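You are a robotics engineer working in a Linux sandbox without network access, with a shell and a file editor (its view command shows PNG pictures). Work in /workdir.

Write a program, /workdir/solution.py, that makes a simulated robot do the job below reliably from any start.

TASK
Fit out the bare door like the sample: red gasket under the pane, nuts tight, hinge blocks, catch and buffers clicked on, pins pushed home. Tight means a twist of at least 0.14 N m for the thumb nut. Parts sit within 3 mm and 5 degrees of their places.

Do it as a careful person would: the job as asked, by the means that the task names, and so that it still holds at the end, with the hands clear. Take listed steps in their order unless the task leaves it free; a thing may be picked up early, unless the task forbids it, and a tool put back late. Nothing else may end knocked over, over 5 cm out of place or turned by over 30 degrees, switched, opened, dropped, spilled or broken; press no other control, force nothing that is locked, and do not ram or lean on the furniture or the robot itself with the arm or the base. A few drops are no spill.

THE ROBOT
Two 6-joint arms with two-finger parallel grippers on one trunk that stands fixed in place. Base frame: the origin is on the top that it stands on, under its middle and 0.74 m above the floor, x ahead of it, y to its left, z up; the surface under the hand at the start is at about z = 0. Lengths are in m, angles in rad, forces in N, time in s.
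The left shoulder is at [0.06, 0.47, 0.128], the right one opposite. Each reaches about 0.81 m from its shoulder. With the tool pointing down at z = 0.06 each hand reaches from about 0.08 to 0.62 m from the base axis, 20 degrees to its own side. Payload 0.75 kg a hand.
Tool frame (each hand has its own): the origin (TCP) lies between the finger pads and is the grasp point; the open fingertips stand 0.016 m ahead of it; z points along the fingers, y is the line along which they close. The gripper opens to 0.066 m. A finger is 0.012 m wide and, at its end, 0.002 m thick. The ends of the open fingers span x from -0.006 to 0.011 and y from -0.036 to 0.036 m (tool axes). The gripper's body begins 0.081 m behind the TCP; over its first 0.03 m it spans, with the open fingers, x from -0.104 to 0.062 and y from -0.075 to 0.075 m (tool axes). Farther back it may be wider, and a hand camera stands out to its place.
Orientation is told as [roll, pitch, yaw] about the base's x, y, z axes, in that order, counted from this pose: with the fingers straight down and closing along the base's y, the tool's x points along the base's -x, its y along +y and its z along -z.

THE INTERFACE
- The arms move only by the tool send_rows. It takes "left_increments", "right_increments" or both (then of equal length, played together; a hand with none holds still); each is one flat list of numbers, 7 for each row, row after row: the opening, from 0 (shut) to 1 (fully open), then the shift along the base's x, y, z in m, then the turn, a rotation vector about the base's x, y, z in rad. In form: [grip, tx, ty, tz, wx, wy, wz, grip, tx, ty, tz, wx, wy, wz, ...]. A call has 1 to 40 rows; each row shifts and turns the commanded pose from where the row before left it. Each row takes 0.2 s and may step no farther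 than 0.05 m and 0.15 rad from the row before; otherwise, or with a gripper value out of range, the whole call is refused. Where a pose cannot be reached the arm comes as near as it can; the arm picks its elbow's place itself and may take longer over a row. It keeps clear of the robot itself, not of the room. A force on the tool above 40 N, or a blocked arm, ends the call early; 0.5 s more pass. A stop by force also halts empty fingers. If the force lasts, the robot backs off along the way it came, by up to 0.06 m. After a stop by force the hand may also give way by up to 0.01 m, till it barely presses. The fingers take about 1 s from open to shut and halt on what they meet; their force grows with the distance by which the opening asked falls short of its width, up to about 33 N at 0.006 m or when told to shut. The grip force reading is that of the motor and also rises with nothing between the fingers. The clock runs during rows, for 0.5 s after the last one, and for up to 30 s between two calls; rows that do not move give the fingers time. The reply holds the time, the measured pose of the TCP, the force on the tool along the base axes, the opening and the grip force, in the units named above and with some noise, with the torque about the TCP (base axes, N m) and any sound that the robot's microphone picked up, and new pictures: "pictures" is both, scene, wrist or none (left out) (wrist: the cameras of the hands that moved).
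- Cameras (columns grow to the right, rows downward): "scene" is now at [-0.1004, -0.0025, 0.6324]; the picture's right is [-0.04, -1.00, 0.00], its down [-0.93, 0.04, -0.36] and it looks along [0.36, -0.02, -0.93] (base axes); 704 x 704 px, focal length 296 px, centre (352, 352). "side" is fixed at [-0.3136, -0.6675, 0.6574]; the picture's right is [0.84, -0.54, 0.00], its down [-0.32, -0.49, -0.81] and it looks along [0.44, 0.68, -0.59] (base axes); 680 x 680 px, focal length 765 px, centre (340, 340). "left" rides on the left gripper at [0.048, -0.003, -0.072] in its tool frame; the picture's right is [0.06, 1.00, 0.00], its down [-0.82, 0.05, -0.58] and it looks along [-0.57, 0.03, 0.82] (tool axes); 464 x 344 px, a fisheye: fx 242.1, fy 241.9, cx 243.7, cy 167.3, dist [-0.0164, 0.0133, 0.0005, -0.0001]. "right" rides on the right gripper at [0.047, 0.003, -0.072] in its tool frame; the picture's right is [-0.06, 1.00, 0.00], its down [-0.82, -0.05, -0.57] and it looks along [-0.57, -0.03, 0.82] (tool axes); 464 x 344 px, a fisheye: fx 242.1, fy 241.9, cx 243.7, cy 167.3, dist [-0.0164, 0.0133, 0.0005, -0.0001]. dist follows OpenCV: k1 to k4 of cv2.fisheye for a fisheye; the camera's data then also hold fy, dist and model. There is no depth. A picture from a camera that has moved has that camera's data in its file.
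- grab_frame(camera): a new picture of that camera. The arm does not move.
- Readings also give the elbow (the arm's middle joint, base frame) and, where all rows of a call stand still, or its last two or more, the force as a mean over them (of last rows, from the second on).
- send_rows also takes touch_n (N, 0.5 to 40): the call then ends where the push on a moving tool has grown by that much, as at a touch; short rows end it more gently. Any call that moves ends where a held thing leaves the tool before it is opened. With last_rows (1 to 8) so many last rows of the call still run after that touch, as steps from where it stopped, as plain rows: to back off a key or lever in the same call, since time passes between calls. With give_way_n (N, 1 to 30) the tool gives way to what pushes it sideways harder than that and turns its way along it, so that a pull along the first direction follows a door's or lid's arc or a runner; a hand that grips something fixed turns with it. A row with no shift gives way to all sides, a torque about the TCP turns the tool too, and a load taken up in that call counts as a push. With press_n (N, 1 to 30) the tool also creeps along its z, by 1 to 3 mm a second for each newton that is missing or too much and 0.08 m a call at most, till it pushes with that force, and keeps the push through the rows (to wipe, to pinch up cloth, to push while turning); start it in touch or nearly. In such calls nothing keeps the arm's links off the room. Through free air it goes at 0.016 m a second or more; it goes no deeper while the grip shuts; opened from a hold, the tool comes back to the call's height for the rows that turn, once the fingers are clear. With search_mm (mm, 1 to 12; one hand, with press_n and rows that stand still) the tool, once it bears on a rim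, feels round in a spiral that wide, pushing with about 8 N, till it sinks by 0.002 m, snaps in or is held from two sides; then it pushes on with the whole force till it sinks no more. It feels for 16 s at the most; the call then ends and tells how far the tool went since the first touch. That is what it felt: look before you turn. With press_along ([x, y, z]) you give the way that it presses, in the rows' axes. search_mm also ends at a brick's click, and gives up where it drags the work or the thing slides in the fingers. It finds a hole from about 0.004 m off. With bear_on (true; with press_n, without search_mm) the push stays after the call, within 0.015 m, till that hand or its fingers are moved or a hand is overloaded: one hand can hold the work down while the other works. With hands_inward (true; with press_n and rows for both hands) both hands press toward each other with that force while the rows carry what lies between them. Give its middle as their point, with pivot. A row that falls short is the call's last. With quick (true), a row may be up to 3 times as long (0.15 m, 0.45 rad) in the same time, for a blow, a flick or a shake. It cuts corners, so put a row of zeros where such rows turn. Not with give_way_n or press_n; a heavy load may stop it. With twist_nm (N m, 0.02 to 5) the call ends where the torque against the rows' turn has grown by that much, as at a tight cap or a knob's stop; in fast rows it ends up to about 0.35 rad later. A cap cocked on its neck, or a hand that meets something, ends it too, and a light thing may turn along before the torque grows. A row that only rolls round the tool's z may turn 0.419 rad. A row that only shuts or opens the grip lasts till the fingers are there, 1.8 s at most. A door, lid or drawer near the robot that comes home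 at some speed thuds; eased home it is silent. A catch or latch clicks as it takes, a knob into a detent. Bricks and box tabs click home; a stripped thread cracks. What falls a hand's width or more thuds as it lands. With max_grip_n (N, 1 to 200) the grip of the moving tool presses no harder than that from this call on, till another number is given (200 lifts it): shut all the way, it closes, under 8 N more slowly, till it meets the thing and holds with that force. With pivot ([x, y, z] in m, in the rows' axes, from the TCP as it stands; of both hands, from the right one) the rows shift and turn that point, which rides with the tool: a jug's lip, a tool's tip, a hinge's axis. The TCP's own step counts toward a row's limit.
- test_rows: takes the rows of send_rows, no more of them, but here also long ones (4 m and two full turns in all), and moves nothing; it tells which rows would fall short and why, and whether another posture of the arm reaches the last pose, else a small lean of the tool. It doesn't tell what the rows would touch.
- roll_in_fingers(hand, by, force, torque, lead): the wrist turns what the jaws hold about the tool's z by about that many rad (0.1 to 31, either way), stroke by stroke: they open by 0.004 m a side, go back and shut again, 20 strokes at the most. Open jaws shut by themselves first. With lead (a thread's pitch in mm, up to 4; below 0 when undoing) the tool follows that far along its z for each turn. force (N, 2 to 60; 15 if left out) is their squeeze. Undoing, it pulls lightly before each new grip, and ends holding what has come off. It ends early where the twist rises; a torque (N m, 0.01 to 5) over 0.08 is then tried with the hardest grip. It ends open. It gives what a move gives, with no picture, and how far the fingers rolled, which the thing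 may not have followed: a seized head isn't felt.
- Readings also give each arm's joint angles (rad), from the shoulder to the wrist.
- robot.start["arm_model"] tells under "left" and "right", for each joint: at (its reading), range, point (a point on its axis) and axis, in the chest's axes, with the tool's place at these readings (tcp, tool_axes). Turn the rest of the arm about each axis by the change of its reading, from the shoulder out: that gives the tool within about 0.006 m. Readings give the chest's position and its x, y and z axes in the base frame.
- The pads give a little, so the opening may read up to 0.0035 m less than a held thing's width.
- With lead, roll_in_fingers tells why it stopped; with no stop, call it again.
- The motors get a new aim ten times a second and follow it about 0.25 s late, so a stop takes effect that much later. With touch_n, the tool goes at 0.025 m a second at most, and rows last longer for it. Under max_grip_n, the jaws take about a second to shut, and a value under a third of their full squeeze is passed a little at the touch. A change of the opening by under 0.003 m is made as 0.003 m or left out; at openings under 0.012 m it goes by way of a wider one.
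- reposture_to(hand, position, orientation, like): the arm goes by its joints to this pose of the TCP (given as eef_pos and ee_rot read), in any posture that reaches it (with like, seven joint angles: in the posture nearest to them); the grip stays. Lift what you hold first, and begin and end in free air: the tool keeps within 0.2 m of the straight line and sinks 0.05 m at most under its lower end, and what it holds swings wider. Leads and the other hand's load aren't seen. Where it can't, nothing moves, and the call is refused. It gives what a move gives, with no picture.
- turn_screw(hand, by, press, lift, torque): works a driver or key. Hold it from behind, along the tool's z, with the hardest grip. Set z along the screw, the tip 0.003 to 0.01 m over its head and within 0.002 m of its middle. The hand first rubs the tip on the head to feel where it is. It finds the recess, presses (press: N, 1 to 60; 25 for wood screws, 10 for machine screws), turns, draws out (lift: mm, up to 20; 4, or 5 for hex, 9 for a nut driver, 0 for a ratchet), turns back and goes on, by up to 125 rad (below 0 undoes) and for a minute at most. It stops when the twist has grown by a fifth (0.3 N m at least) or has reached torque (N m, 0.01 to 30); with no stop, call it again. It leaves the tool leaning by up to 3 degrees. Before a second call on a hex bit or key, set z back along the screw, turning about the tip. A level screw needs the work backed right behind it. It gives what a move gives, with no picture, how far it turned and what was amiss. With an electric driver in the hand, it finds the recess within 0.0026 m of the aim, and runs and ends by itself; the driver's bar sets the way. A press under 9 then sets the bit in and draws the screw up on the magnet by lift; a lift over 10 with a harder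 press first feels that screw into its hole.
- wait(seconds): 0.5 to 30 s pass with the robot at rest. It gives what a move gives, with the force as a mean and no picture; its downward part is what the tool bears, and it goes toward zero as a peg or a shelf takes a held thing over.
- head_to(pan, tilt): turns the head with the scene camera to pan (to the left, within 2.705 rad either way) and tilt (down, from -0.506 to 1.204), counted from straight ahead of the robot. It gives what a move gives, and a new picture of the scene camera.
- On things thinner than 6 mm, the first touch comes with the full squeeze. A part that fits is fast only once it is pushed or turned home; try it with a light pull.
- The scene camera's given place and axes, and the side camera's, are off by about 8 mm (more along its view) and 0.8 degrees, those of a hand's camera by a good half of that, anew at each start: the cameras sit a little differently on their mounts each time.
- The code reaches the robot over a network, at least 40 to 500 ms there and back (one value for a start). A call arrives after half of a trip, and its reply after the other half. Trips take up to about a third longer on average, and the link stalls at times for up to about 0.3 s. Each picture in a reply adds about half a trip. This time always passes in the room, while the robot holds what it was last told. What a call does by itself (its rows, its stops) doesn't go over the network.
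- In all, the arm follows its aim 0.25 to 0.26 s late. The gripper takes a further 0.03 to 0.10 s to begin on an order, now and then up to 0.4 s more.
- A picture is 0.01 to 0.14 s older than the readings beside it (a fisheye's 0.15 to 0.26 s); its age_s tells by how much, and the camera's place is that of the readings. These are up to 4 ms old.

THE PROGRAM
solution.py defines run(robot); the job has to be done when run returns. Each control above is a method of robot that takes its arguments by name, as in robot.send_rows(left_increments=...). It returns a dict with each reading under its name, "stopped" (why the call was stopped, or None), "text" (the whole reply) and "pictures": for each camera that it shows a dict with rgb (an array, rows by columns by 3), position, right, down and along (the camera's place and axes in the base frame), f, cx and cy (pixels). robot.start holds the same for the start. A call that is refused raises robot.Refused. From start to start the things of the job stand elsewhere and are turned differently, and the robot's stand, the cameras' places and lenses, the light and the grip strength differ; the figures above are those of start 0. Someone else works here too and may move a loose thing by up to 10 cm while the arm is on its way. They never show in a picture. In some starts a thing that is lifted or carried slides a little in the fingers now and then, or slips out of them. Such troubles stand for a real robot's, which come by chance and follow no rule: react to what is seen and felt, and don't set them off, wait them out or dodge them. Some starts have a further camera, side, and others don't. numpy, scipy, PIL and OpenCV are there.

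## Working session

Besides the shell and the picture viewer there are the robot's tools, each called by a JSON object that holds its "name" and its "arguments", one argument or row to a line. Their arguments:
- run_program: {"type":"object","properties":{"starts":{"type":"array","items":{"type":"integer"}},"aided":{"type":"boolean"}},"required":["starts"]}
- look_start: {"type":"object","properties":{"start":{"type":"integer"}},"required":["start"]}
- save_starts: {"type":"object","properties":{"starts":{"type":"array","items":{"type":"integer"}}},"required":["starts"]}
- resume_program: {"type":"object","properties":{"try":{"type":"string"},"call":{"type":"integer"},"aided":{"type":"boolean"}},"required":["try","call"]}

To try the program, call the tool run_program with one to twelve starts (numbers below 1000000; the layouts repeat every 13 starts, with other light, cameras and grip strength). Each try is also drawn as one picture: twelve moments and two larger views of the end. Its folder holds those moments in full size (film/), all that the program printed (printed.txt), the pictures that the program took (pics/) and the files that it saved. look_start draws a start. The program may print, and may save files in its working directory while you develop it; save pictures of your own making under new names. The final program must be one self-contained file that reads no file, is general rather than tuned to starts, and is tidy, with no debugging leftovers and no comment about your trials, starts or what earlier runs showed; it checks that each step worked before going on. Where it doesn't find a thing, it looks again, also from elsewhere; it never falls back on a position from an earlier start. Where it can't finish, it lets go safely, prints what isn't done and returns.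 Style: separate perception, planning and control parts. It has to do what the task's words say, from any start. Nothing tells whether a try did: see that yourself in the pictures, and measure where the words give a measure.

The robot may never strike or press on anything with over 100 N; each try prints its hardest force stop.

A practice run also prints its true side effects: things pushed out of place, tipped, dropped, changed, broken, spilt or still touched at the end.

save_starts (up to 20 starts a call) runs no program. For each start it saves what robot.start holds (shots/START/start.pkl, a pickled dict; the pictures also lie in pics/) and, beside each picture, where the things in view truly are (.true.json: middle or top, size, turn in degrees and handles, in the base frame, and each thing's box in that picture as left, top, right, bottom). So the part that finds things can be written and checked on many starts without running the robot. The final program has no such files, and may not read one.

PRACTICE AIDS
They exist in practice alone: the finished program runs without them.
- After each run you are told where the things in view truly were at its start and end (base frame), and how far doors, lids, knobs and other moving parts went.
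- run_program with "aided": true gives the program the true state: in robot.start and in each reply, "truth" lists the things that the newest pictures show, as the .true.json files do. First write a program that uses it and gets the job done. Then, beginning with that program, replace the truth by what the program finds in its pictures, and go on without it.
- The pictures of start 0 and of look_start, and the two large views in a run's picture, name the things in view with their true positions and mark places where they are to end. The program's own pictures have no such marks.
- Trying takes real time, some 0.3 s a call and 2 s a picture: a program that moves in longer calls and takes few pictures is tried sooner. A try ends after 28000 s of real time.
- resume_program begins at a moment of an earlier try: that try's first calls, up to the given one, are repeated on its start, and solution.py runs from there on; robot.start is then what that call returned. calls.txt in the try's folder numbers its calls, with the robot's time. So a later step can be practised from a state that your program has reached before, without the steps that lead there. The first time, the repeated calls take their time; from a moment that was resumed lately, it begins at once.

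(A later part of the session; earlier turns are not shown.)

View /workdir/view/a.png

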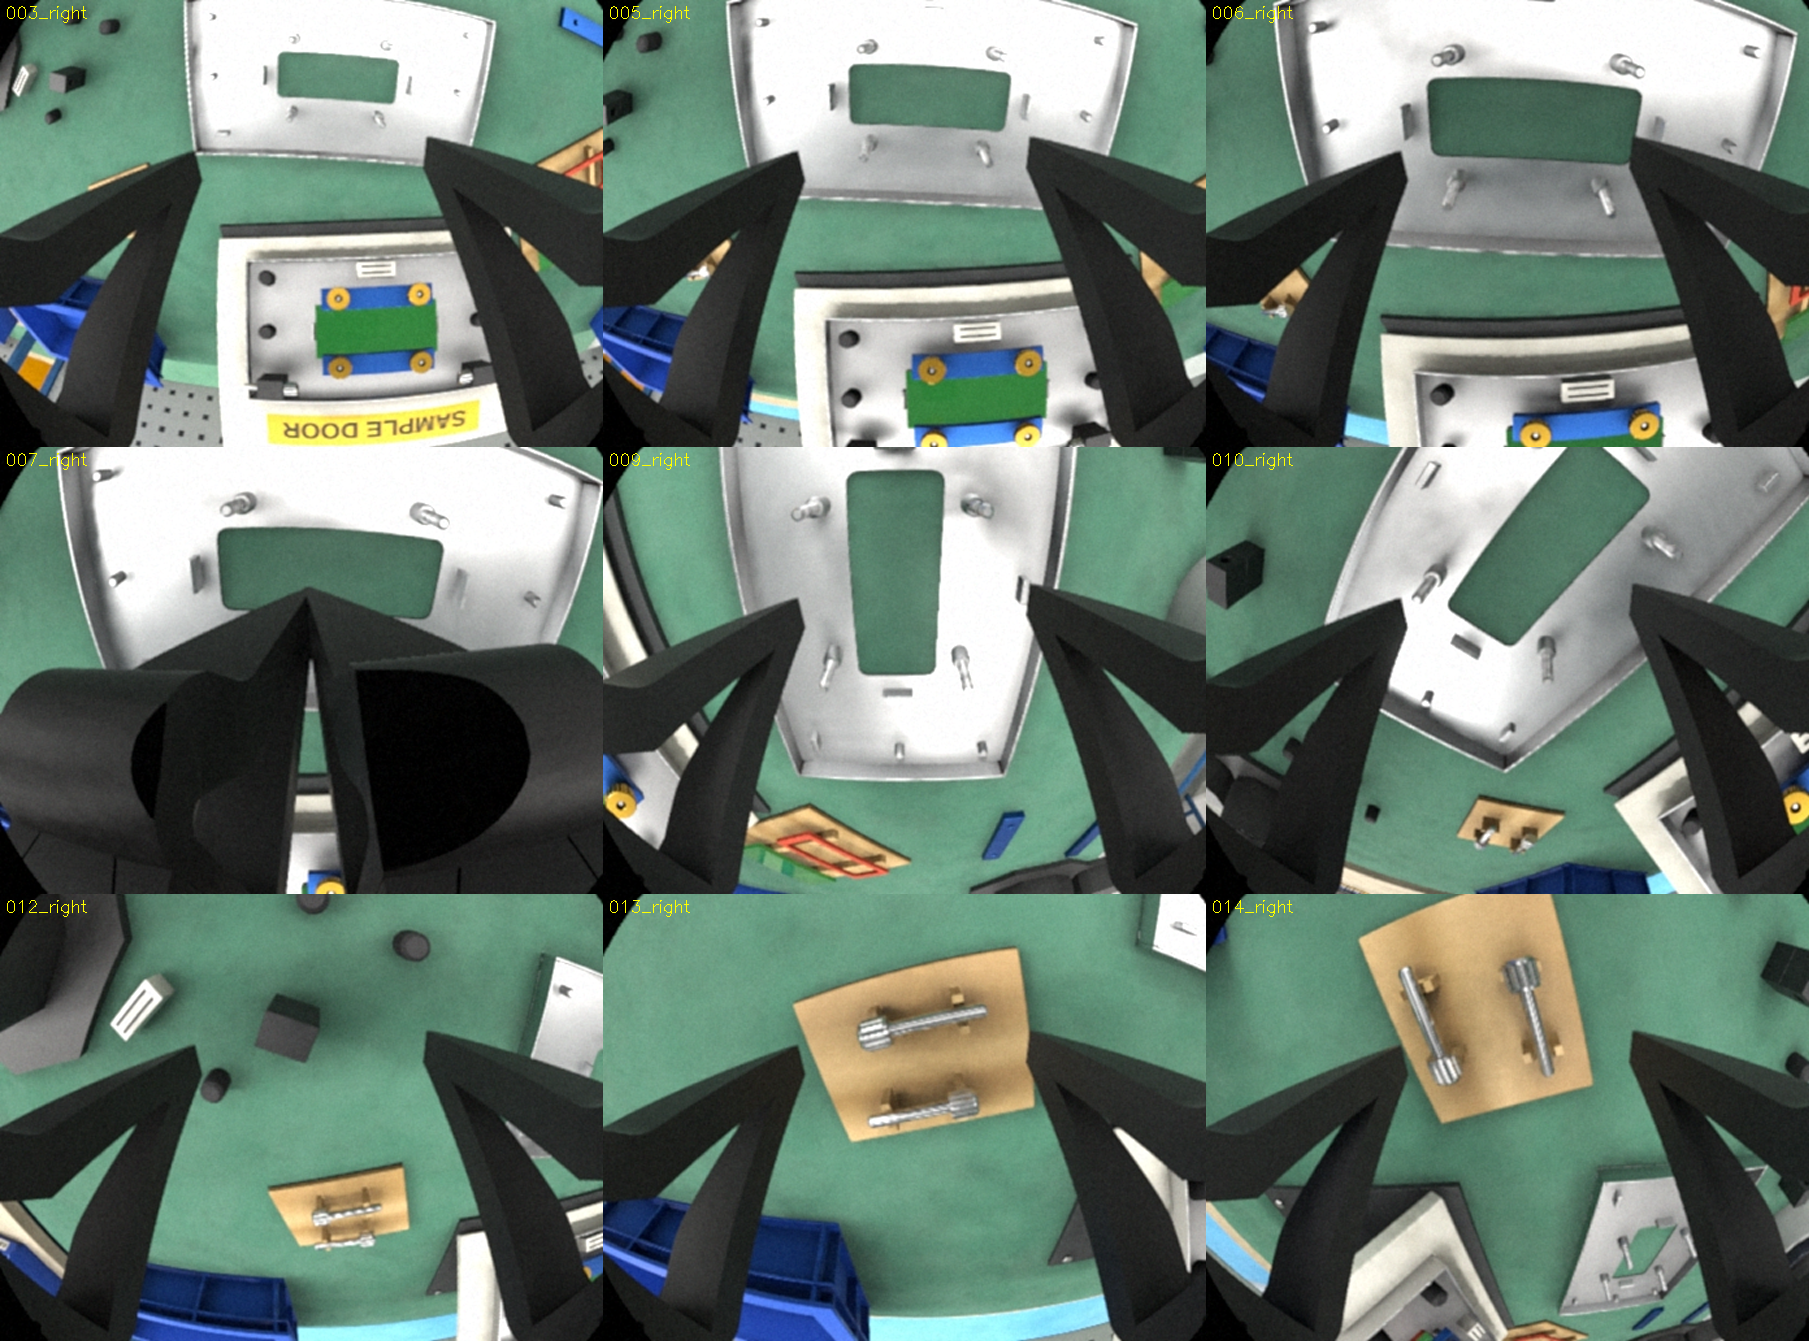

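```bash
cd /workdir; cat > tools/probe.py <<'EOF'
import numpy as np, os, sys, time, pickle
from scipy.spatial.transform import Rotation as Rot
R0=np.diag([-1.,1,-1])
def pose(r,h):
    return np.array(r[h+'_eef_pos']), Rot.from_euler('xyz',r[h+'_ee_rot']).as_matrix()@R0
def ori(yaw,pitch=0,roll=0):
    return Rot.from_euler('xyz',[roll,pitch,yaw]).as_matrix()@R0
class P:
    def __init__(s,robot):
        s.robot=robot; r=robot.start; s.r=r
        s.cmd={h:pose(r,h) for h in ('left','right')}; s.grip={'left':1,'right':1}
        s.log=[dict(tag='start',r=r)]
    def go(s,h,p=None,R=None,grip=None,pics=None,step=0.04,hold=0,tag='',n=None,**kw):
        p0,Ra=s.cmd[h]
        if p is None: p=p0
        if R is None: R=Ra
        if grip is None: grip=s.grip[h]
        s.grip[h]=grip
        w=Rot.from_matrix(R@Ra.T).as_rotvec(); d=np.array(p)-p0
        n=n or int(max(1,np.ceil(np.linalg.norm(d)/step),np.ceil(np.linalg.norm(w)/0.14)))
        rows=[]
        for i in range(n): rows+=[grip,*(d/n),*(w/n)]
        for i in range(hold): rows+=[grip,0,0,0,0,0,0]
        kw[h+'_increments']=[float(x) for x in rows]
        if pics: kw['pictures']=pics
        t0=time.time()
        r=s.robot.send_rows(**kw); s.r=r
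        s.cmd[h]=(np.array(p,float),R)
        s.log.append(dict(tag=tag,h=h,cmd=s.cmd[h],kw=kw,r=r,real=time.time()-t0))
        if r['stopped']: print('STOP',tag,r['stopped'])
        return r
    def grab(s,cam,tag=''):
        r=s.robot.grab_frame(camera=cam); s.log.append(dict(tag=tag,h=cam,r=r)); return r
    def save(s): pickle.dump(s.log,open('log.pkl','wb'))
EOF
cat > solution.py <<'EOF'
import sys; sys.path.insert(0,'/workdir/tools')
from probe import *
def run(robot):
    s=P(robot); print(time.time())
    T={t['name']:t for t in robot.start['truth']}
    d=np.array(T['bare housing door']['centre']); dy=np.radians(T['bare housing door']['yaw']+90)
    s.go('left',[0.3,0.35,0.25],ori(0)); s.go('right',[0.3,-0.3,0.25],ori(0))
    h='right'
    c=np.array([d[0],d[1],0.08])
    s.go(h,c+[0,0,0.1],ori(0)); s.go(h,c)
    for i in range(3): s.go(h,tag='still')
    for ax in range(3):
        e=np.eye(3)[ax]
        for k in [2,4,6,8,10,8,6,4,2,0,-2,-4,-6,-4,-2,0]:
            s.go(h,c+e*k*0.001,tag='step%d'%ax)
    for ax in range(3):
        for k in [1,2,3,4,3,2,1,0,-1,-2,-1,0]:
            s.go(h,R=Rot.from_rotvec(np.eye(3)[ax]*k*0.012).as_matrix()@ori(0),tag='rot%d'%ax)
    for g in [0.7,0.4,0.2,0.0,0.3,1.0]:
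        s.go(h,grip=g,tag='grip',pics='wrist',hold=2)
    s.go(h,tag='still',hold=10)
    r=robot.wait(seconds=3); print(r['text'])
    r=s.grab('right'); print(r['text'])
    s.save(); print(time.time())
EOF
```

```text
(no output)
```

{"name": "run_program", "arguments": {
  "starts": [0,1,2],
  "aided": true
}}

```text
start 0: the program ran to its end; ended at 99 s after 100 calls; force stops 0; side effects: none; picture: runs/003_start0/film.png
truly, at the start (base frame, m): bare housing door middle [0.207, -0.029, 0.016], turned -96.0 degrees; window gasket middle [0.308, 0.232, 0.018], turned -62.0 degrees; laser window pane middle [0.382, 0.272, 0.019], turned -62.0 degrees; glazing bar middle [0.019, 0.29, 0.004], turned -99.0 degrees; glazing bar middle [0.138, 0.234, 0.004], turned -97.0 degrees; hinge pin middle [0.297, -0.264, 0.02], turned 106.0 degrees; hinge pin middle [0.339, -0.267, 0.02], turned 94.0 degrees; thumb nut middle [-0.011, -0.111, 0.007], turned -58.0 degrees; thumb nut middle [0.054, -0.254, 0.007], turned -83.0 degrees; thumb nut middle [0.057, -0.203, 0.007], turned -127.0 degrees; thumb nut middle [-0.004, -0.26, 0.007], turned -123.0 degrees; hinge block middle [0.061, -0.106, 0.016], turned -89.0 degrees; hinge block middle [0.161, -0.287, 0.016], turned -116.0 degrees; magnetic catch middle [0.141, -0.368, 0.009], turned -59.0 degrees; rubber buffer middle [0.126, -0.227, 0.009], turned -89.0 degrees; rubber buffer middle [0.102, -0.271, 0.009], turned -64.0 degrees
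truly, at the end (base frame, m): bare housing door middle [0.207, -0.029, 0.016], turned -96.0 degrees; window gasket middle [0.308, 0.232, 0.018], turned -62.0 degrees; laser window pane middle [0.382, 0.272, 0.019], turned -62.0 degrees; glazing bar middle [0.019, 0.29, 0.004], turned -99.0 degrees; glazing bar middle [0.138, 0.234, 0.004], turned -97.0 degrees; hinge pin middle [0.297, -0.264, 0.02], turned 106.0 degrees; hinge pin middle [0.339, -0.267, 0.02], turned 94.0 degrees; thumb nut middle [-0.011, -0.111, 0.007], turned -58.0 degrees; thumb nut middle [0.054, -0.254, 0.007], turned -83.0 degrees; thumb nut middle [0.057, -0.203, 0.007], turned -127.0 degrees; thumb nut middle [-0.004, -0.26, 0.007], turned -123.0 degrees; hinge block middle [0.061, -0.106, 0.016], turned -89.0 degrees; hinge block middle [0.161, -0.287, 0.016], turned -116.0 degrees; magnetic catch middle [0.141, -0.368, 0.009], turned -59.0 degrees; rubber buffer middle [0.126, -0.227, 0.009], turned -89.0 degrees; rubber buffer middle [0.102, -0.271, 0.009], turned -64.0 degrees
1798127763.2184985
t: 98.5
left_eef_pos: [0.2991, 0.3501, 0.2509]
left_ee_rot: [0.009, 0.0, 0.0]
left_contact_force: [0.9, -0.2, 0.6]
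left_mean force: [0.73, -0.48, 0.17]
left_ft_torque: [0.01, 0.04, -0.02]
left_grip_width: 0.0661
left_grip_force: 0.1
left_joint angles: [0.471, -0.298, 0.0, 1.808, -0.007, 1.635, 0.469]
left_elbow: [0.032, 0.4841, 0.4321]
right_eef_pos: [0.2056, -0.0319, 0.0737]
right_ee_rot: [-0.02, -0.005, 0.002]
right_contact_force: [0.3, -0.5, -1.6]
right_mean force: [-0.33, -0.1, -0.59]
right_ft_torque: [0.02, 0.02, 0.02]
right_grip_width: 0.0655
right_grip_force: 0.2
right_joint angles: [1.255, 0.443, 0.0, 1.468, -0.01, 1.25, 1.257]
right_elbow: [0.1171, -0.297, 0.373]
chest position: [0.0, 0.0, 0.128]
chest axes: [[1.0, 0.0, 0.0], [0.0, 1.0, 0.0], [0.0, 0.0, 1.0]]
head pan, tilt: [-0.044, 1.201]
taken
1798127884.7362082

start 1: the program ran to its end; ended at 103 s after 100 calls; force stops 0; side effects: none; picture: runs/003_start1/film.png
truly, at the start (base frame, m): bare housing door middle [0.194, 0.075, 0.016], turned -111.0 degrees; window gasket middle [0.233, 0.345, 0.018], turned -91.0 degrees; laser window pane middle [0.317, 0.343, 0.019], turned -91.0 degrees; glazing bar middle [0.01, 0.279, 0.004], turned -107.0 degrees; glazing bar middle [0.124, 0.332, 0.004], turned -63.0 degrees; hinge pin middle [0.248, -0.2, 0.02], turned 70.0 degrees; hinge pin middle [0.28, -0.226, 0.02], turned 58.0 degrees; thumb nut middle [0.047, -0.167, 0.007], turned -96.0 degrees; thumb nut middle [0.049, -0.08, 0.007], turned -113.0 degrees; thumb nut middle [0.041, -0.209, 0.007], turned -115.0 degrees; thumb nut middle [0.028, -0.311, 0.007], turned -110.0 degrees; hinge block middle [0.236, -0.096, 0.016], turned -83.0 degrees; hinge block middle [0.153, -0.207, 0.016], turned -87.0 degrees; magnetic catch middle [0.149, -0.34, 0.009], turned -97.0 degrees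; rubber buffer middle [0.105, -0.095, 0.009], turned -55.0 degrees; rubber buffer middle [0.091, -0.222, 0.009], turned -83.0 degrees
truly, at the end (base frame, m): bare housing door middle [0.194, 0.075, 0.016], turned -111.0 degrees; window gasket middle [0.233, 0.345, 0.018], turned -91.0 degrees; laser window pane middle [0.317, 0.343, 0.019], turned -91.0 degrees; glazing bar middle [0.01, 0.279, 0.004], turned -107.0 degrees; glazing bar middle [0.124, 0.332, 0.004], turned -63.0 degrees; hinge pin middle [0.248, -0.2, 0.02], turned 70.0 degrees; hinge pin middle [0.28, -0.226, 0.02], turned 58.0 degrees; thumb nut middle [0.047, -0.167, 0.007], turned -96.0 degrees; thumb nut middle [0.049, -0.08, 0.007], turned -113.0 degrees; thumb nut middle [0.041, -0.209, 0.007], turned -115.0 degrees; thumb nut middle [0.028, -0.311, 0.007], turned -110.0 degrees; hinge block middle [0.236, -0.096, 0.016], turned -83.0 degrees; hinge block middle [0.153, -0.207, 0.016], turned -87.0 degrees; magnetic catch middle [0.149, -0.34, 0.009], turned -97.0 degrees; rubber buffer middle [0.105, -0.095, 0.009], turned -55.0 degrees; rubber buffer middle [0.091, -0.222, 0.009], turned -83.0 degrees
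1798127767.0590172
t: 102.8
left_eef_pos: [0.3001, 0.3509, 0.2536]
left_ee_rot: [-0.01, 0.0, 0.002]
left_contact_force: [0.5, -0.3, -0.2]
left_mean force: [0.17, -0.23, 0.07]
left_ft_torque: [0.01, -0.03, 0.05]
left_grip_width: 0.066
left_grip_force: 0.1
left_joint angles: [0.454, -0.3, 0.0, 1.801, 0.01, 1.637, 0.454]
left_elbow: [0.0311, 0.4839, 0.4319]
right_eef_pos: [0.1939, 0.0608, 0.0744]
right_ee_rot: [-0.012, -0.007, 0.0]
right_contact_force: [-0.9, -0.4, -1.6]
right_mean force: [-0.11, -0.39, -0.72]
right_ft_torque: [0.05, -0.04, -0.02]
right_grip_width: 0.0654
right_grip_force: 0.1
right_joint angles: [1.326, 0.768, 0.0, 0.899, -0.009, 1.487, 1.328]
right_elbow: [0.1209, -0.2261, 0.3029]
chest position: [0.0001, -0.0002, 0.1281]
chest axes: [[1.0, 0.0, 0.0], [0.0, 1.0, 0.0], [0.0, 0.0, 1.0]]
head pan, tilt: [0.037, 1.138]
taken
1798127895.0842268

start 2: the program ran to its end; ended at 94 s after 100 calls; force stops 0; side effects: none; picture: runs/003_start2/film.png
truly, at the start (base frame, m): bare housing door middle [0.177, 0.019, 0.016], turned -70.0 degrees; window gasket middle [0.174, 0.273, 0.018], turned -97.0 degrees; laser window pane middle [0.257, 0.262, 0.019], turned -97.0 degrees; glazing bar middle [0.005, 0.163, 0.004], turned -100.0 degrees; glazing bar middle [0.092, 0.256, 0.004], turned -95.0 degrees; hinge pin middle [0.291, -0.256, 0.02], turned 118.0 degrees; hinge pin middle [0.332, -0.25, 0.02], turned 106.0 degrees; thumb nut middle [0.03, -0.164, 0.007], turned -88.0 degrees; thumb nut middle [0.004, -0.247, 0.007], turned -105.0 degrees; thumb nut middle [0.06, -0.219, 0.007], turned -75.0 degrees; thumb nut middle [-0.013, -0.293, 0.007], turned -64.0 degrees; hinge block middle [0.202, -0.168, 0.016], turned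 -113.0 degrees; hinge block middle [0.216, -0.302, 0.016], turned -86.0 degrees; magnetic catch middle [0.169, -0.273, 0.009], turned -75.0 degrees; rubber buffer middle [0.018, -0.079, 0.009], turned -99.0 degrees; rubber buffer middle [0.122, -0.178, 0.009], turned -109.0 degrees
truly, at the end (base frame, m): bare housing door middle [0.177, 0.019, 0.016], turned -70.0 degrees; window gasket middle [0.174, 0.273, 0.018], turned -97.0 degrees; laser window pane middle [0.257, 0.262, 0.019], turned -97.0 degrees; glazing bar middle [0.005, 0.163, 0.004], turned -100.0 degrees; glazing bar middle [0.092, 0.256, 0.004], turned -95.0 degrees; hinge pin middle [0.291, -0.256, 0.02], turned 118.0 degrees; hinge pin middle [0.332, -0.25, 0.02], turned 106.0 degrees; thumb nut middle [0.03, -0.164, 0.007], turned -88.0 degrees; thumb nut middle [0.004, -0.247, 0.007], turned -105.0 degrees; thumb nut middle [0.06, -0.219, 0.007], turned -75.0 degrees; thumb nut middle [-0.013, -0.293, 0.007], turned -64.0 degrees; hinge block middle [0.202, -0.168, 0.016], turned -113.0 degrees; hinge block middle [0.216, -0.302, 0.016], turned -86.0 degrees; magnetic catch middle [0.169, -0.273, 0.009], turned -75.0 degrees; rubber buffer middle [0.018, -0.079, 0.009], turned -99.0 degrees; rubber buffer middle [0.122, -0.178, 0.009], turned -109.0 degrees
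1798127765.948418
t: 94.0
left_eef_pos: [0.301, 0.3488, 0.252]
left_ee_rot: [0.007, -0.005, -0.002]
left_contact_force: [0.2, 1.3, 0.1]
left_mean force: [0.37, -0.05, 0.04]
left_ft_torque: [0.0, 0.0, 0.0]
left_grip_width: 0.066
left_grip_force: 0.0
left_joint angles: [0.471, -0.293, 0.0, 1.799, -0.009, 1.634, 0.469]
left_elbow: [0.0339, 0.4829, 0.4318]
right_eef_pos: [0.1746, 0.0151, 0.0708]
right_ee_rot: [-0.019, -0.007, -0.002]
right_contact_force: [0.1, 1.3, -0.7]
right_mean force: [0.33, 1.43, -0.29]
right_ft_torque: [-0.07, 0.03, -0.01]
right_grip_width: 0.066
right_grip_force: 0.1
right_joint angles: [1.344, 0.572, 0.0, 1.262, -0.01, 1.326, 1.347]
right_elbow: [0.1081, -0.2628, 0.3481]
chest position: [-0.0001, 0.0001, 0.128]
chest axes: [[1.0, 0.0, 0.0], [0.0, 1.0, 0.0], [0.0, 0.0, 1.0]]
head pan, tilt: [-0.059, 1.182]
taken
1798127882.641925
```

```bash
cd /workdir; cat > tools/kin.py <<'EOF'
import numpy as np
from scipy.spatial.transform import Rotation as Rot
R0=np.diag([-1.,1,-1])
IDX=[0,1,3,4,5,6]
def rv(w): return Rot.from_rotvec(w).as_matrix()
def pose(r,h):
    return np.array(r[h+'_eef_pos']), Rot.from_euler('xyz',r[h+'_ee_rot']).as_matrix()@R0
class Kin:
    def __init__(s,start,h):
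        m=start['arm_model'][h]; c=np.array(start['chest position'])
        s.at=np.array(m['at'])[IDX]; s.pt=np.array(m['point'])[IDX]+c; s.ax=np.array(m['axis'])[IDX]
        s.ax/=np.linalg.norm(s.ax,axis=1)[:,None]
        s.tcp=np.array(m['tcp'])+c; s.R=Rot.from_matrix(np.array(m['tool_axes']).T).as_matrix(); s.rng=np.array(m['range'])[IDX]
    def fk(s,q,full=False):
        R=np.eye(3); t=np.zeros(3); P=[];A=[]
        for j in range(6):
            P.append(R@s.pt[j]+t); A.append(R@s.ax[j])
            Rj=rv(s.ax[j]*(q[j]-s.at[j])); t=t+R@(s.pt[j]-Rj@s.pt[j]); R=R@Rj
        p=R@s.tcp+t; Rt=R@s.R
        if full:
            P=np.array(P);A=np.array(A)
            return p,Rt,np.vstack([np.cross(A,p-P).T,A.T]),P,A
        return p,Rt
    def ik(s,p,R,q):
        q=np.array(q,float)
        for i in range(30):
            p1,R1,J,_,_=s.fk(q,True)
            e=np.r_[p-p1,Rot.from_matrix(R@R1.T).as_rotvec()]
            q+=np.linalg.solve(J.T@J+1e-8*np.eye(6),J.T@e)
            if np.abs(e).max()<1e-7: break
        return q
EOF
cat > /tmp/an.py <<'EOF'
import sys; sys.path.insert(0,'/workdir/tools')
from kin import *; import pickle
np.set_printoptions(precision=1,suppress=True,linewidth=200,floatmode='fixed',sign=' ')
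L=pickle.load(open(sys.argv[1]+'/log.pkl','rb')); K=Kin(L[0]['r'],'right')
q0=None
for e in L[3:]:
    if 'cmd' not in e: continue
    r=e['r']; q=np.array(r['right_joint angles'])[IDX]; p,R=pose(r,'right')
    pf,Rf=K.fk(q); qm=K.ik(p,R,q); qc=K.ik(*e['cmd'],q)
    if e['tag']=='still' and q0 is None: q0=qc; c=e['cmd'][0]
    if q0 is None: continue
    f=lambda a:' '.join('%5.1f'%x for x in a)
    print('%-6s'%e['tag'],f((e['cmd'][0]-c)*1e3),'|',f((p-c)*1e3),'| qc',f((qc-q0)*1e3),'| q',f((qm-q0)*1e3),'|',f(r['right_contact_force']))
print((pf-p)*1e3)
EOF
python3 /tmp/an.py runs/003_start0
```

```text
still    0.0   0.0   0.0 |   0.4  -0.9   0.2 | qc   0.0   0.0   0.0   0.0   0.0   0.0 | q   3.5  -5.1   7.6 -12.0  -6.3   2.3 |   0.9  -0.4   1.9
still    0.0   0.0   0.0 |   0.4  -1.0   0.0 | qc   0.0   0.0   0.0   0.0   0.0   0.0 | q   2.7  -4.1   6.8 -10.3  -4.9   1.0 |   0.8  -0.2   1.8
still    0.0   0.0   0.0 |   0.4  -1.1  -0.2 | qc   0.0   0.0   0.0   0.0   0.0   0.0 | q   2.6  -4.2   7.6 -10.4  -5.6   1.0 |   0.4  -1.0   1.8
step0    2.0   0.0   0.0 |   0.3  -1.1  -0.8 | qc  -4.1   2.1  -3.4  -0.0   1.3  -4.1 | q   2.9  -3.7   8.8 -10.4  -7.4   1.2 |  -0.6  -1.7   1.4
step0    4.0   0.0   0.0 |   1.4  -1.6  -1.9 | qc  -8.1   4.2  -6.8  -0.0   2.7  -8.1 | q   0.8  -0.4   7.3 -11.7  -5.4   2.6 |  -1.0  -2.3   0.0
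step0    6.0   0.0   0.0 |   2.7  -3.0  -3.0 | qc -12.2   6.3 -10.3  -0.0   4.0 -12.2 | q  -2.8   2.0   7.4 -11.7  -1.5   1.0 |  -2.4  -6.5  -0.3
step0    8.0   0.0   0.0 |   4.1  -3.3  -3.0 | qc -16.2   8.5 -13.9  -0.0   5.4 -16.2 | q  -5.9   2.5   6.5 -11.7  -1.2  -2.0 |  -1.7  -5.6  -0.7
step0   10.0   0.0   0.0 |   7.1  -3.3  -3.0 | qc -20.3  10.6 -17.4  -0.0   6.8 -20.3 | q -12.0   5.7   1.3 -11.8   0.8  -8.1 |  -2.0  -4.4  -0.2
step0    8.0   0.0   0.0 |   7.2  -3.2  -3.0 | qc -16.2   8.5 -13.9  -0.0   5.4 -16.2 | q -12.1   6.1   0.6 -11.8   1.1  -8.3 |  -0.4  -2.1   0.0
step0    6.0   0.0   0.0 |   7.2  -3.1  -3.0 | qc -12.2   6.3 -10.3  -0.0   4.0 -12.2 | q -12.0   6.4   0.1 -11.8   1.3  -8.2 |   0.4  -1.2   0.9
step0    4.0   0.0   0.0 |   6.0  -2.8  -3.2 | qc  -8.1   4.2  -6.8  -0.0   2.7  -8.1 | q  -9.4   6.3   1.0 -11.8   0.5  -5.6 |   0.9   1.3   0.9
step0    2.0   0.0   0.0 |   3.7  -2.0  -3.6 | qc  -4.1   2.1  -3.4  -0.0   1.3  -4.1 | q  -4.4   5.5   3.7 -11.0  -3.2  -0.8 |   1.0   2.0   2.2
step0    0.0   0.0   0.0 |   2.0  -2.6  -5.5 | qc   0.0  -0.0   0.0  -0.0  -0.0  -0.0 | q  -1.0   5.9   9.7 -12.0  -6.8   3.0 |   0.6   4.1   0.4
step0   -2.0   0.0   0.0 |  -0.2  -2.4  -5.3 | qc   4.1  -2.0   3.3   0.0  -1.3   4.1 | q   3.5   5.5   9.8 -11.7  -4.2   5.4 |   2.1   3.7   0.5
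step0   -4.0   0.0   0.0 |  -2.1  -2.2  -6.5 | qc   8.2  -4.1   6.6   0.0  -2.6   8.2 | q   7.6   5.6  13.8 -11.6  -8.3  11.4 |   1.8   3.4  -0.1
step0   -6.0   0.0   0.0 |  -4.3  -2.4  -7.0 | qc  12.3  -6.0   9.9   0.0  -3.8  12.3 | q  12.2   4.6  17.3 -12.2  -8.8  14.3 |   1.4   4.4   0.8
step0   -4.0   0.0   0.0 |  -4.4  -2.5  -7.0 | qc   8.2  -4.1   6.6   0.0  -2.6   8.2 | q  12.3   4.2  17.9 -12.2  -9.0  14.5 |   0.6   4.0  -1.6
step0   -2.0   0.0   0.0 |  -4.3  -2.6  -7.0 | qc   4.1  -2.0   3.3   0.0  -1.3   4.1 | q  12.1   4.0  18.3 -12.2  -9.2  14.2 |  -0.6   1.4  -1.0
step0    0.0   0.0   0.0 |  -2.2  -3.1  -7.0 | qc   0.0  -0.0   0.0  -0.0  -0.0   0.0 | q   7.6   5.2  16.4 -12.6  -7.5  11.8 |   0.7  -1.0  -0.9
step1    0.0   2.0   0.0 |  -1.9  -2.3  -4.9 | qc   1.4   6.2 -10.1  -0.0   3.9   1.4 | q   7.5   5.5   8.4 -12.6   0.1  11.6 |  -2.1  -5.3  -0.8
step1    0.0   4.0   0.0 |  -1.2  -0.4  -2.9 | qc   2.7  12.4 -20.3  -0.0   7.9   2.7 | q   7.5   6.3  -0.1 -12.9   2.4  11.6 |  -2.0  -5.7   0.1
step1    0.0   6.0   0.0 |  -0.8   1.3  -3.1 | qc   4.0  18.7 -30.6  -0.0  12.0   4.0 | q   7.8  12.2  -9.0 -12.9   5.5  11.9 |  -1.4  -6.1  -0.2
step1    0.0   8.0   0.0 |   0.0   3.3  -3.4 | qc   5.4  24.9 -41.0  -0.0  16.0   5.4 | q   7.5  19.6 -20.1 -12.9   9.2  11.6 |  -1.6  -5.9   0.6
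step1    0.0  10.0   0.0 |   0.4   5.1  -3.4 | qc   6.7  31.3 -51.4  -0.0  20.2   6.7 | q   7.8  25.6 -30.1 -12.9  13.1  11.9 |  -2.2  -6.4  -0.1
step1    0.0   8.0   0.0 |   0.4   5.2  -3.4 | qc   5.4  24.9 -41.0  -0.0  16.0   5.4 | q   7.9  25.9 -30.6 -12.9  13.3  12.0 |  -0.5  -2.4  -0.2
step1    0.0   6.0   0.0 |   0.1   4.1  -5.5 | qc   4.0  18.7 -30.6  -0.0  12.0   4.0 | q   8.1  25.7 -22.9 -13.6   7.7  12.4 |   1.5   4.5   0.6
step1    0.0   4.0   0.0 |  -0.3   2.7  -7.0 | qc   2.7  12.4 -20.3  -0.0   7.9   2.7 | q   7.5  24.9 -16.2 -12.5   5.3  11.6 |   2.3   4.1  -0.1
step1    0.0   2.0   0.0 |  -0.9   0.7  -9.6 | qc   1.4   6.2 -10.1  -0.0   3.9   1.4 | q   7.4  25.2  -7.5 -12.5   2.6  11.5 |   2.4   5.8  -1.0
step1    0.0   0.0   0.0 |  -1.8  -1.8 -10.2 | qc  -0.0  -0.0   0.0   0.0  -0.0  -0.0 | q   7.2  19.6   4.0 -11.5   0.2  11.0 |   2.2   5.8  -0.6
step1    0.0  -2.0   0.0 |  -2.0  -3.5 -10.9 | qc  -1.4  -6.2  10.0   0.0  -3.9  -1.4 | q   6.4  15.0  14.1 -11.5  -5.3  10.3 |   1.9   7.5  -1.3
step1    0.0  -4.0   0.0 |  -2.4  -5.3 -10.8 | qc  -2.7 -12.3  20.0   0.0  -7.7  -2.8 | q   6.1   9.0  23.6 -11.6  -8.8  10.0 |   2.1   6.5  -0.9
step1    0.0  -6.0   0.0 |  -2.4  -7.7 -10.2 | qc  -4.1 -18.4  29.9   0.0 -11.5  -4.1 | q   4.4   1.0  34.6 -11.6 -11.9   8.4 |   1.7   7.8  -1.3
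step1    0.0  -4.0   0.0 |  -2.3  -7.7 -10.3 | qc  -2.7 -12.3  20.0   0.0  -7.7  -2.8 | q   4.4  -0.2  36.9 -12.0 -15.2   8.5 |   0.5   1.3  -2.4
step1    0.0  -2.0   0.0 |  -2.0  -7.1  -8.9 | qc  -1.4  -6.2  10.0   0.0  -3.9  -1.4 | q   4.6   0.1  31.5 -12.9 -10.3   9.0 |  -0.5  -3.2  -1.5
step1    0.0   0.0   0.0 |  -1.6  -5.5  -6.9 | qc   0.0  -0.0   0.0  -0.0  -0.0  -0.0 | q   5.0  -0.5  25.2 -13.3  -8.9   9.5 |  -1.5  -2.8  -0.2
step2    0.0   0.0   2.0 |  -1.0  -4.7  -4.9 | qc  -0.0  -2.2  -3.5  -0.0   5.7   0.0 | q   4.3   0.3  16.9 -13.3  -1.4   8.7 |  -1.2  -4.0  -1.5
step2    0.0   0.0   4.0 |  -1.2  -5.2  -4.8 | qc  -0.0  -4.3  -7.0  -0.0  11.3   0.0 | q   4.1   1.3  15.0 -12.6   4.0   8.2 |  -1.1  -3.2  -1.6
step2    0.0   0.0   6.0 |  -1.2  -4.7  -2.7 | qc  -0.0  -6.4 -10.6  -0.0  17.0   0.0 | q   4.4   0.5   8.9 -12.5  10.9   8.5 |  -0.8  -2.4  -2.2
step2    0.0   0.0   8.0 |  -1.3  -5.2  -2.4 | qc  -0.0  -8.4 -14.3  -0.0  22.7   0.0 | q   3.9   0.8   7.5 -11.5  15.6   7.5 |  -0.2  -1.8  -1.9
step2    0.0   0.0  10.0 |  -1.2  -4.8  -0.3 | qc  -0.0 -10.5 -18.0  -0.0  28.4   0.0 | q   4.2   1.0  -0.3 -12.1  25.0   8.0 |  -0.7  -1.7  -1.7
step2    0.0   0.0   8.0 |  -1.0  -4.5  -0.1 | qc  -0.0  -8.4 -14.3  -0.0  22.7   0.0 | q   4.5   0.3   0.1 -13.5  22.7   8.8 |  -0.6  -1.6  -1.4
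step2    0.0   0.0   6.0 |  -0.8  -3.3   0.1 | qc  -0.0  -6.4 -10.6  -0.0  17.0   0.0 | q   4.8  -0.8   1.1 -13.2  15.6   9.0 |  -0.9   1.0   0.3
step2    0.0   0.0   4.0 |  -0.2  -2.1  -0.1 | qc  -0.0  -4.3  -7.0  -0.0  11.3   0.0 | q   4.5   0.2   0.0 -13.6  10.2   8.9 |   1.1   1.1   0.7
step2    0.0   0.0   2.0 |  -0.1  -1.3  -0.4 | qc  -0.0  -2.2  -3.5  -0.0   5.7   0.0 | q   4.6  -0.2   1.7 -13.0   3.9   8.8 |   1.1   2.5   1.3
step2    0.0   0.0   0.0 |   0.0  -0.9  -1.1 | qc  -0.0  -0.0  -0.0  -0.0   0.0  -0.0 | q   4.4   0.7   2.7 -12.3   0.1   8.4 |   0.9   1.2   2.6
step2    0.0   0.0  -2.0 |  -0.4  -2.0  -3.4 | qc   0.0   2.2   3.4   0.0  -5.6  -0.0 | q   4.5  -0.5  12.9 -12.4  -8.8   8.6 |   0.9   1.7   1.2
step2    0.0   0.0  -4.0 |  -0.1  -1.4  -4.2 | qc   0.0   4.4   6.8   0.0 -11.3  -0.0 | q   4.4   1.1  13.0 -12.7 -12.8   8.6 |  -0.5  -0.6   2.2
step2    0.0   0.0  -6.0 |   0.1  -0.9  -5.3 | qc   0.0   6.7  10.2   0.0 -16.9  -0.0 | q   4.4   2.1  15.4 -12.8 -19.3   8.6 |  -1.2  -0.4   2.6
step2    0.0   0.0  -4.0 |   0.0  -1.2  -5.7 | qc   0.0   4.4   6.8   0.0 -11.3  -0.0 | q   4.6   2.7  15.7 -13.4 -18.3   9.1 |  -0.1   1.1   1.1
step2    0.0   0.0  -2.0 |  -0.6  -2.7  -5.9 | qc   0.0   2.2   3.4   0.0  -5.6  -0.0 | q   4.7   3.2  15.6 -13.0 -10.2   9.1 |  -0.3  -2.1   0.3
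step2    0.0   0.0   0.0 |  -1.1  -3.9  -5.9 | qc   0.0  -0.0   0.0  -0.0  -0.0  -0.0 | q   4.8   2.5  16.8 -12.6  -5.3   9.0 |  -1.2  -4.3  -1.4
rot0     0.0   0.0   0.0 |  -0.5  -2.3  -5.7 | qc  -1.6  -7.4  12.1   4.1 -16.1  -3.0 | q   5.4   3.3  14.7 -14.7 -11.0  10.4 |   1.4   3.0   0.0
rot0     0.0   0.0   0.0 |  -1.8  -1.4  -8.2 | qc  -3.3 -14.6  24.0   8.2 -32.1  -6.1 | q   4.2   3.8  22.8  -3.7 -25.6   5.5 |   1.5   4.7  -0.3
rot0     0.0   0.0   0.0 |  -2.4  -1.5 -10.8 | qc  -5.0 -21.8  36.0  12.4 -48.2  -9.3 | q   5.0   0.1  38.1  -2.7 -46.4   5.9 |   2.3   6.5  -0.7
rot0     0.0   0.0   0.0 |  -1.9  -1.3 -10.4 | qc  -6.7 -29.0  47.8  16.7 -64.2 -12.7 | q   2.9  -4.7  44.5   0.3 -56.6   2.7 |   2.1   7.3  -0.6
rot0     0.0   0.0   0.0 |  -2.5  -3.1 -10.9 | qc  -5.0 -21.8  36.0  12.4 -48.2  -9.3 | q   2.9  -6.1  48.6   0.3 -52.9   2.7 |   0.6   2.6  -1.2
rot0     0.0   0.0   0.0 |  -2.8  -4.7 -10.3 | qc  -3.3 -14.6  24.0   8.2 -32.1  -6.1 | q   2.3  -6.5  47.2   0.7 -42.5   2.0 |  -1.0  -1.6  -2.2
rot0     0.0   0.0   0.0 |  -0.4  -5.0  -6.1 | qc  -1.6  -7.4  12.1   4.1 -16.1  -3.0 | q   2.3  -5.2  30.0 -12.1 -19.2   4.4 |  -1.4  -4.1  -1.5
rot0     0.0   0.0   0.0 |   0.2  -4.9  -3.9 | qc   0.0  -0.0   0.0  -0.0  -0.0   0.0 | q   1.7  -6.4  24.3 -13.4 -11.5   2.2 |  -1.3  -6.2  -1.4
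rot0     0.0   0.0   0.0 |  -0.2  -4.8  -3.8 | qc   1.6   7.4 -12.1  -4.0  16.1   2.9 | q   2.6   3.6   7.7 -13.3  10.9   4.9 |  -2.6  -6.5  -0.1
rot0     0.0   0.0   0.0 |   0.6  -4.5  -3.6 | qc   3.2  14.9 -24.3  -7.9  32.1   5.6 | q   3.6  12.2  -6.8 -19.2  27.6   5.7 |  -2.1  -5.2  -0.5
rot0     0.0   0.0   0.0 |   1.4  -1.7  -4.2 | qc   1.6   7.4 -12.1  -4.0  16.1   2.9 | q   4.1  13.2  -6.6 -19.9  12.5   7.6 |   1.4   3.5   0.4
rot0     0.0   0.0   0.0 |   0.6  -1.0  -4.8 | qc  -0.0  -0.0   0.0   0.0  -0.0  -0.0 | q   4.3  12.7  -3.8 -15.3   6.3   7.3 |   1.2   2.9   1.5
rot1     0.0   0.0   0.0 |  -2.0  -0.8  -6.1 | qc  -4.9   2.5  -4.0  12.0   5.4  -8.6 | q   3.7  13.2  -0.0  -0.3   3.6   1.7 |   0.6   3.2   0.1
rot1     0.0   0.0   0.0 |  -2.4  -1.7  -6.5 | qc  -9.7   5.1  -8.1  23.8  10.9 -17.2 | q   0.4  12.9   1.9   8.3   5.8  -4.4 |  -1.0  -0.3  -0.6
rot1     0.0   0.0   0.0 |  -2.6  -2.8  -6.1 | qc -14.6   7.7 -12.2  35.6  16.5 -25.5 | q  -3.1  13.3   0.1  15.7  14.0 -12.3 |  -1.3  -1.6  -0.7
rot1     0.0   0.0   0.0 |  -2.8  -3.7  -5.4 | qc -19.4  10.4 -16.3  47.3  22.3 -33.8 | q -10.3  13.0  -1.6  32.6  21.5 -15.9 |  -1.3  -4.0  -1.0
rot1     0.0   0.0   0.0 |  -1.3  -3.9  -5.6 | qc -14.6   7.7 -12.2  35.6  16.5 -25.5 | q -10.6  12.8  -0.7  25.6  18.6 -16.0 |  -0.5  -2.5  -0.2
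rot1     0.0   0.0   0.0 |   0.7  -3.4  -5.5 | qc  -9.7   5.1  -8.1  23.8  10.9 -17.2 | q  -9.7  12.5  -0.8  14.4  13.1 -10.5 |   0.2   0.3  -0.6
rot1     0.0   0.0   0.0 |   0.6  -2.4  -6.9 | qc  -4.9   2.5  -4.0  12.0   5.4  -8.6 | q  -4.2  13.3   2.7   3.3   3.0  -2.4 |   1.9   4.4   0.3
rot1     0.0   0.0   0.0 |   1.3  -2.6  -7.0 | qc  -0.0  -0.0   0.0   0.0  -0.0  -0.0 | q  -2.0  12.3   4.7  -6.0   0.2   3.0 |   2.2   4.5  -0.2
rot1     0.0   0.0   0.0 |   0.9  -2.7  -8.0 | qc   4.9  -2.4   4.0 -12.0  -5.3   8.8 | q   5.9  12.6   7.8 -23.5  -3.3  17.8 |   1.6   5.4  -0.8
rot1     0.0   0.0   0.0 |   1.8  -3.3  -8.1 | qc   9.8  -4.8   8.0 -24.2 -10.5  17.6 | q   6.7  11.0  10.9 -30.9  -6.0  20.2 |   1.5   4.0  -0.7
rot1     0.0   0.0   0.0 |   0.3  -2.3  -8.2 | qc   4.9  -2.4   4.0 -12.0  -5.3   8.8 | q   8.0  11.9   9.7 -24.8  -6.9  23.4 |   1.4   5.2   0.1
rot1     0.0   0.0   0.0 |  -1.3  -2.8  -8.2 | qc   0.0  -0.0   0.0   0.0  -0.0  -0.0 | q   8.5  11.9   9.7 -18.8  -2.1  14.8 |   0.4   1.3   0.0
rot2     0.0   0.0   0.0 |  -2.6  -2.6  -8.2 | qc   0.0   0.0  -0.0  -0.0   0.0 -12.0 | q   8.1  10.7  11.6 -11.0  -3.6   2.8 |   0.3   1.5  -0.8
rot2     0.0   0.0   0.0 |  -2.4  -2.4  -8.1 | qc   0.0   0.0  -0.0  -0.0   0.0 -24.0 | q   7.9  11.3  10.2 -11.2  -2.9  -7.4 |   0.8   2.2  -0.6
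rot2     0.0   0.0   0.0 |  -2.3  -2.4  -8.0 | qc   0.0   0.0  -0.0  -0.0   0.0 -36.0 | q   7.8  11.2  10.0 -11.5  -2.8 -19.4 |   1.2   3.4   0.2
rot2     0.0   0.0   0.0 |  -2.5  -3.1  -7.8 | qc   0.0   0.0  -0.0  -0.0   0.0 -48.0 | q   7.5  10.8  10.0 -10.9   1.0 -32.9 |  -1.2   0.6  -1.3
rot2     0.0   0.0   0.0 |  -2.3  -2.5  -7.8 | qc   0.0   0.0  -0.0  -0.0   0.0 -36.0 | q   7.4  10.8  10.0 -10.8  -2.1 -35.0 |   0.9   3.2  -0.4
rot2     0.0   0.0   0.0 |  -2.5  -3.4  -7.7 | qc   0.0   0.0  -0.0  -0.0   0.0 -24.0 | q   7.2   9.8  11.2 -10.6   0.9 -22.3 |  -0.2  -2.1  -1.6
rot2     0.0   0.0   0.0 |  -2.0  -2.2  -7.6 | qc   0.0   0.0  -0.0  -0.0   0.0 -12.0 | q   7.0  10.5   9.8 -10.7  -3.6 -15.5 |   1.6   3.8  -0.3
rot2     0.0   0.0   0.0 |  -2.2  -2.7  -7.9 | qc   0.0  -0.0   0.0  -0.0  -0.0   0.0 | q   7.0  11.9   8.6 -10.7   0.4   3.6 |   0.5   0.5  -0.2
rot2     0.0   0.0   0.0 |  -2.3  -3.7  -7.6 | qc  -0.0  -0.0   0.0   0.0  -0.0  12.0 | q   6.5  10.5   9.9 -10.4   3.8  12.9 |  -1.4  -2.9  -2.4
rot2     0.0   0.0   0.0 |  -2.1  -3.0  -7.4 | qc  -0.0  -0.0   0.0   0.0  -0.0  24.0 | q   6.9  10.4   9.2 -11.3   1.1  22.6 |   0.5   1.3  -0.1
rot2     0.0   0.0   0.0 |  -2.1  -3.2  -7.3 | qc  -0.0  -0.0   0.0   0.0  -0.0  12.0 | q   6.7   9.7  10.1 -11.3   1.0  22.5 |  -0.3  -1.0  -0.9
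rot2     0.0   0.0   0.0 |  -2.2  -3.4  -7.2 | qc  -0.0  -0.0   0.0   0.0  -0.0  -0.0 | q   6.6   9.6   9.8 -10.7   2.5  17.1 |  -0.1  -1.9  -0.6
grip     0.0   0.0   0.0 |  -1.8  -2.6  -7.1 | qc  -0.0  -0.0   0.0   0.0  -0.0  -0.0 | q   6.5   8.8  10.7 -11.3  -3.0   8.3 |   0.9   1.6  -1.2
grip     0.0   0.0   0.0 |  -1.8  -2.6  -7.0 | qc  -0.0  -0.0   0.0   0.0  -0.0  -0.0 | q   6.5   8.7  10.6 -11.3  -2.8   8.3 |   0.2   1.5  -0.3
grip     0.0   0.0   0.0 |  -1.7  -2.7  -7.0 | qc  -0.0  -0.0   0.0   0.0  -0.0  -0.0 | q   6.3   8.5  10.9 -11.3  -2.9   8.0 |   0.2   1.6   0.1
grip     0.0   0.0   0.0 |  -1.7  -2.8  -6.9 | qc  -0.0  -0.0   0.0   0.0  -0.0  -0.0 | q   6.3   8.7  10.2 -11.6  -1.5   8.2 |  -0.6   1.5  -0.1
grip     0.0   0.0   0.0 |  -1.6  -2.6  -6.8 | qc  -0.0  -0.0   0.0  -0.0  -0.0  -0.0 | q   6.3   9.3   8.9 -11.6  -0.7   8.1 |   0.9   2.1  -0.7
grip     0.0   0.0   0.0 |  -1.6  -2.9  -6.7 | qc  -0.0  -0.0   0.0  -0.0  -0.0  -0.0 | q   6.1   8.2  10.2 -11.6  -1.0   7.9 |  -0.6  -0.5  -1.1
still    0.0   0.0   0.0 |  -1.5  -2.8  -6.5 | qc  -0.0  -0.0   0.0  -0.0  -0.0  -0.0 | q   5.9   8.4   9.2 -11.6  -0.2   7.8 |  -1.0  -0.3  -0.6
[-0.3  0.1  0.3]
```

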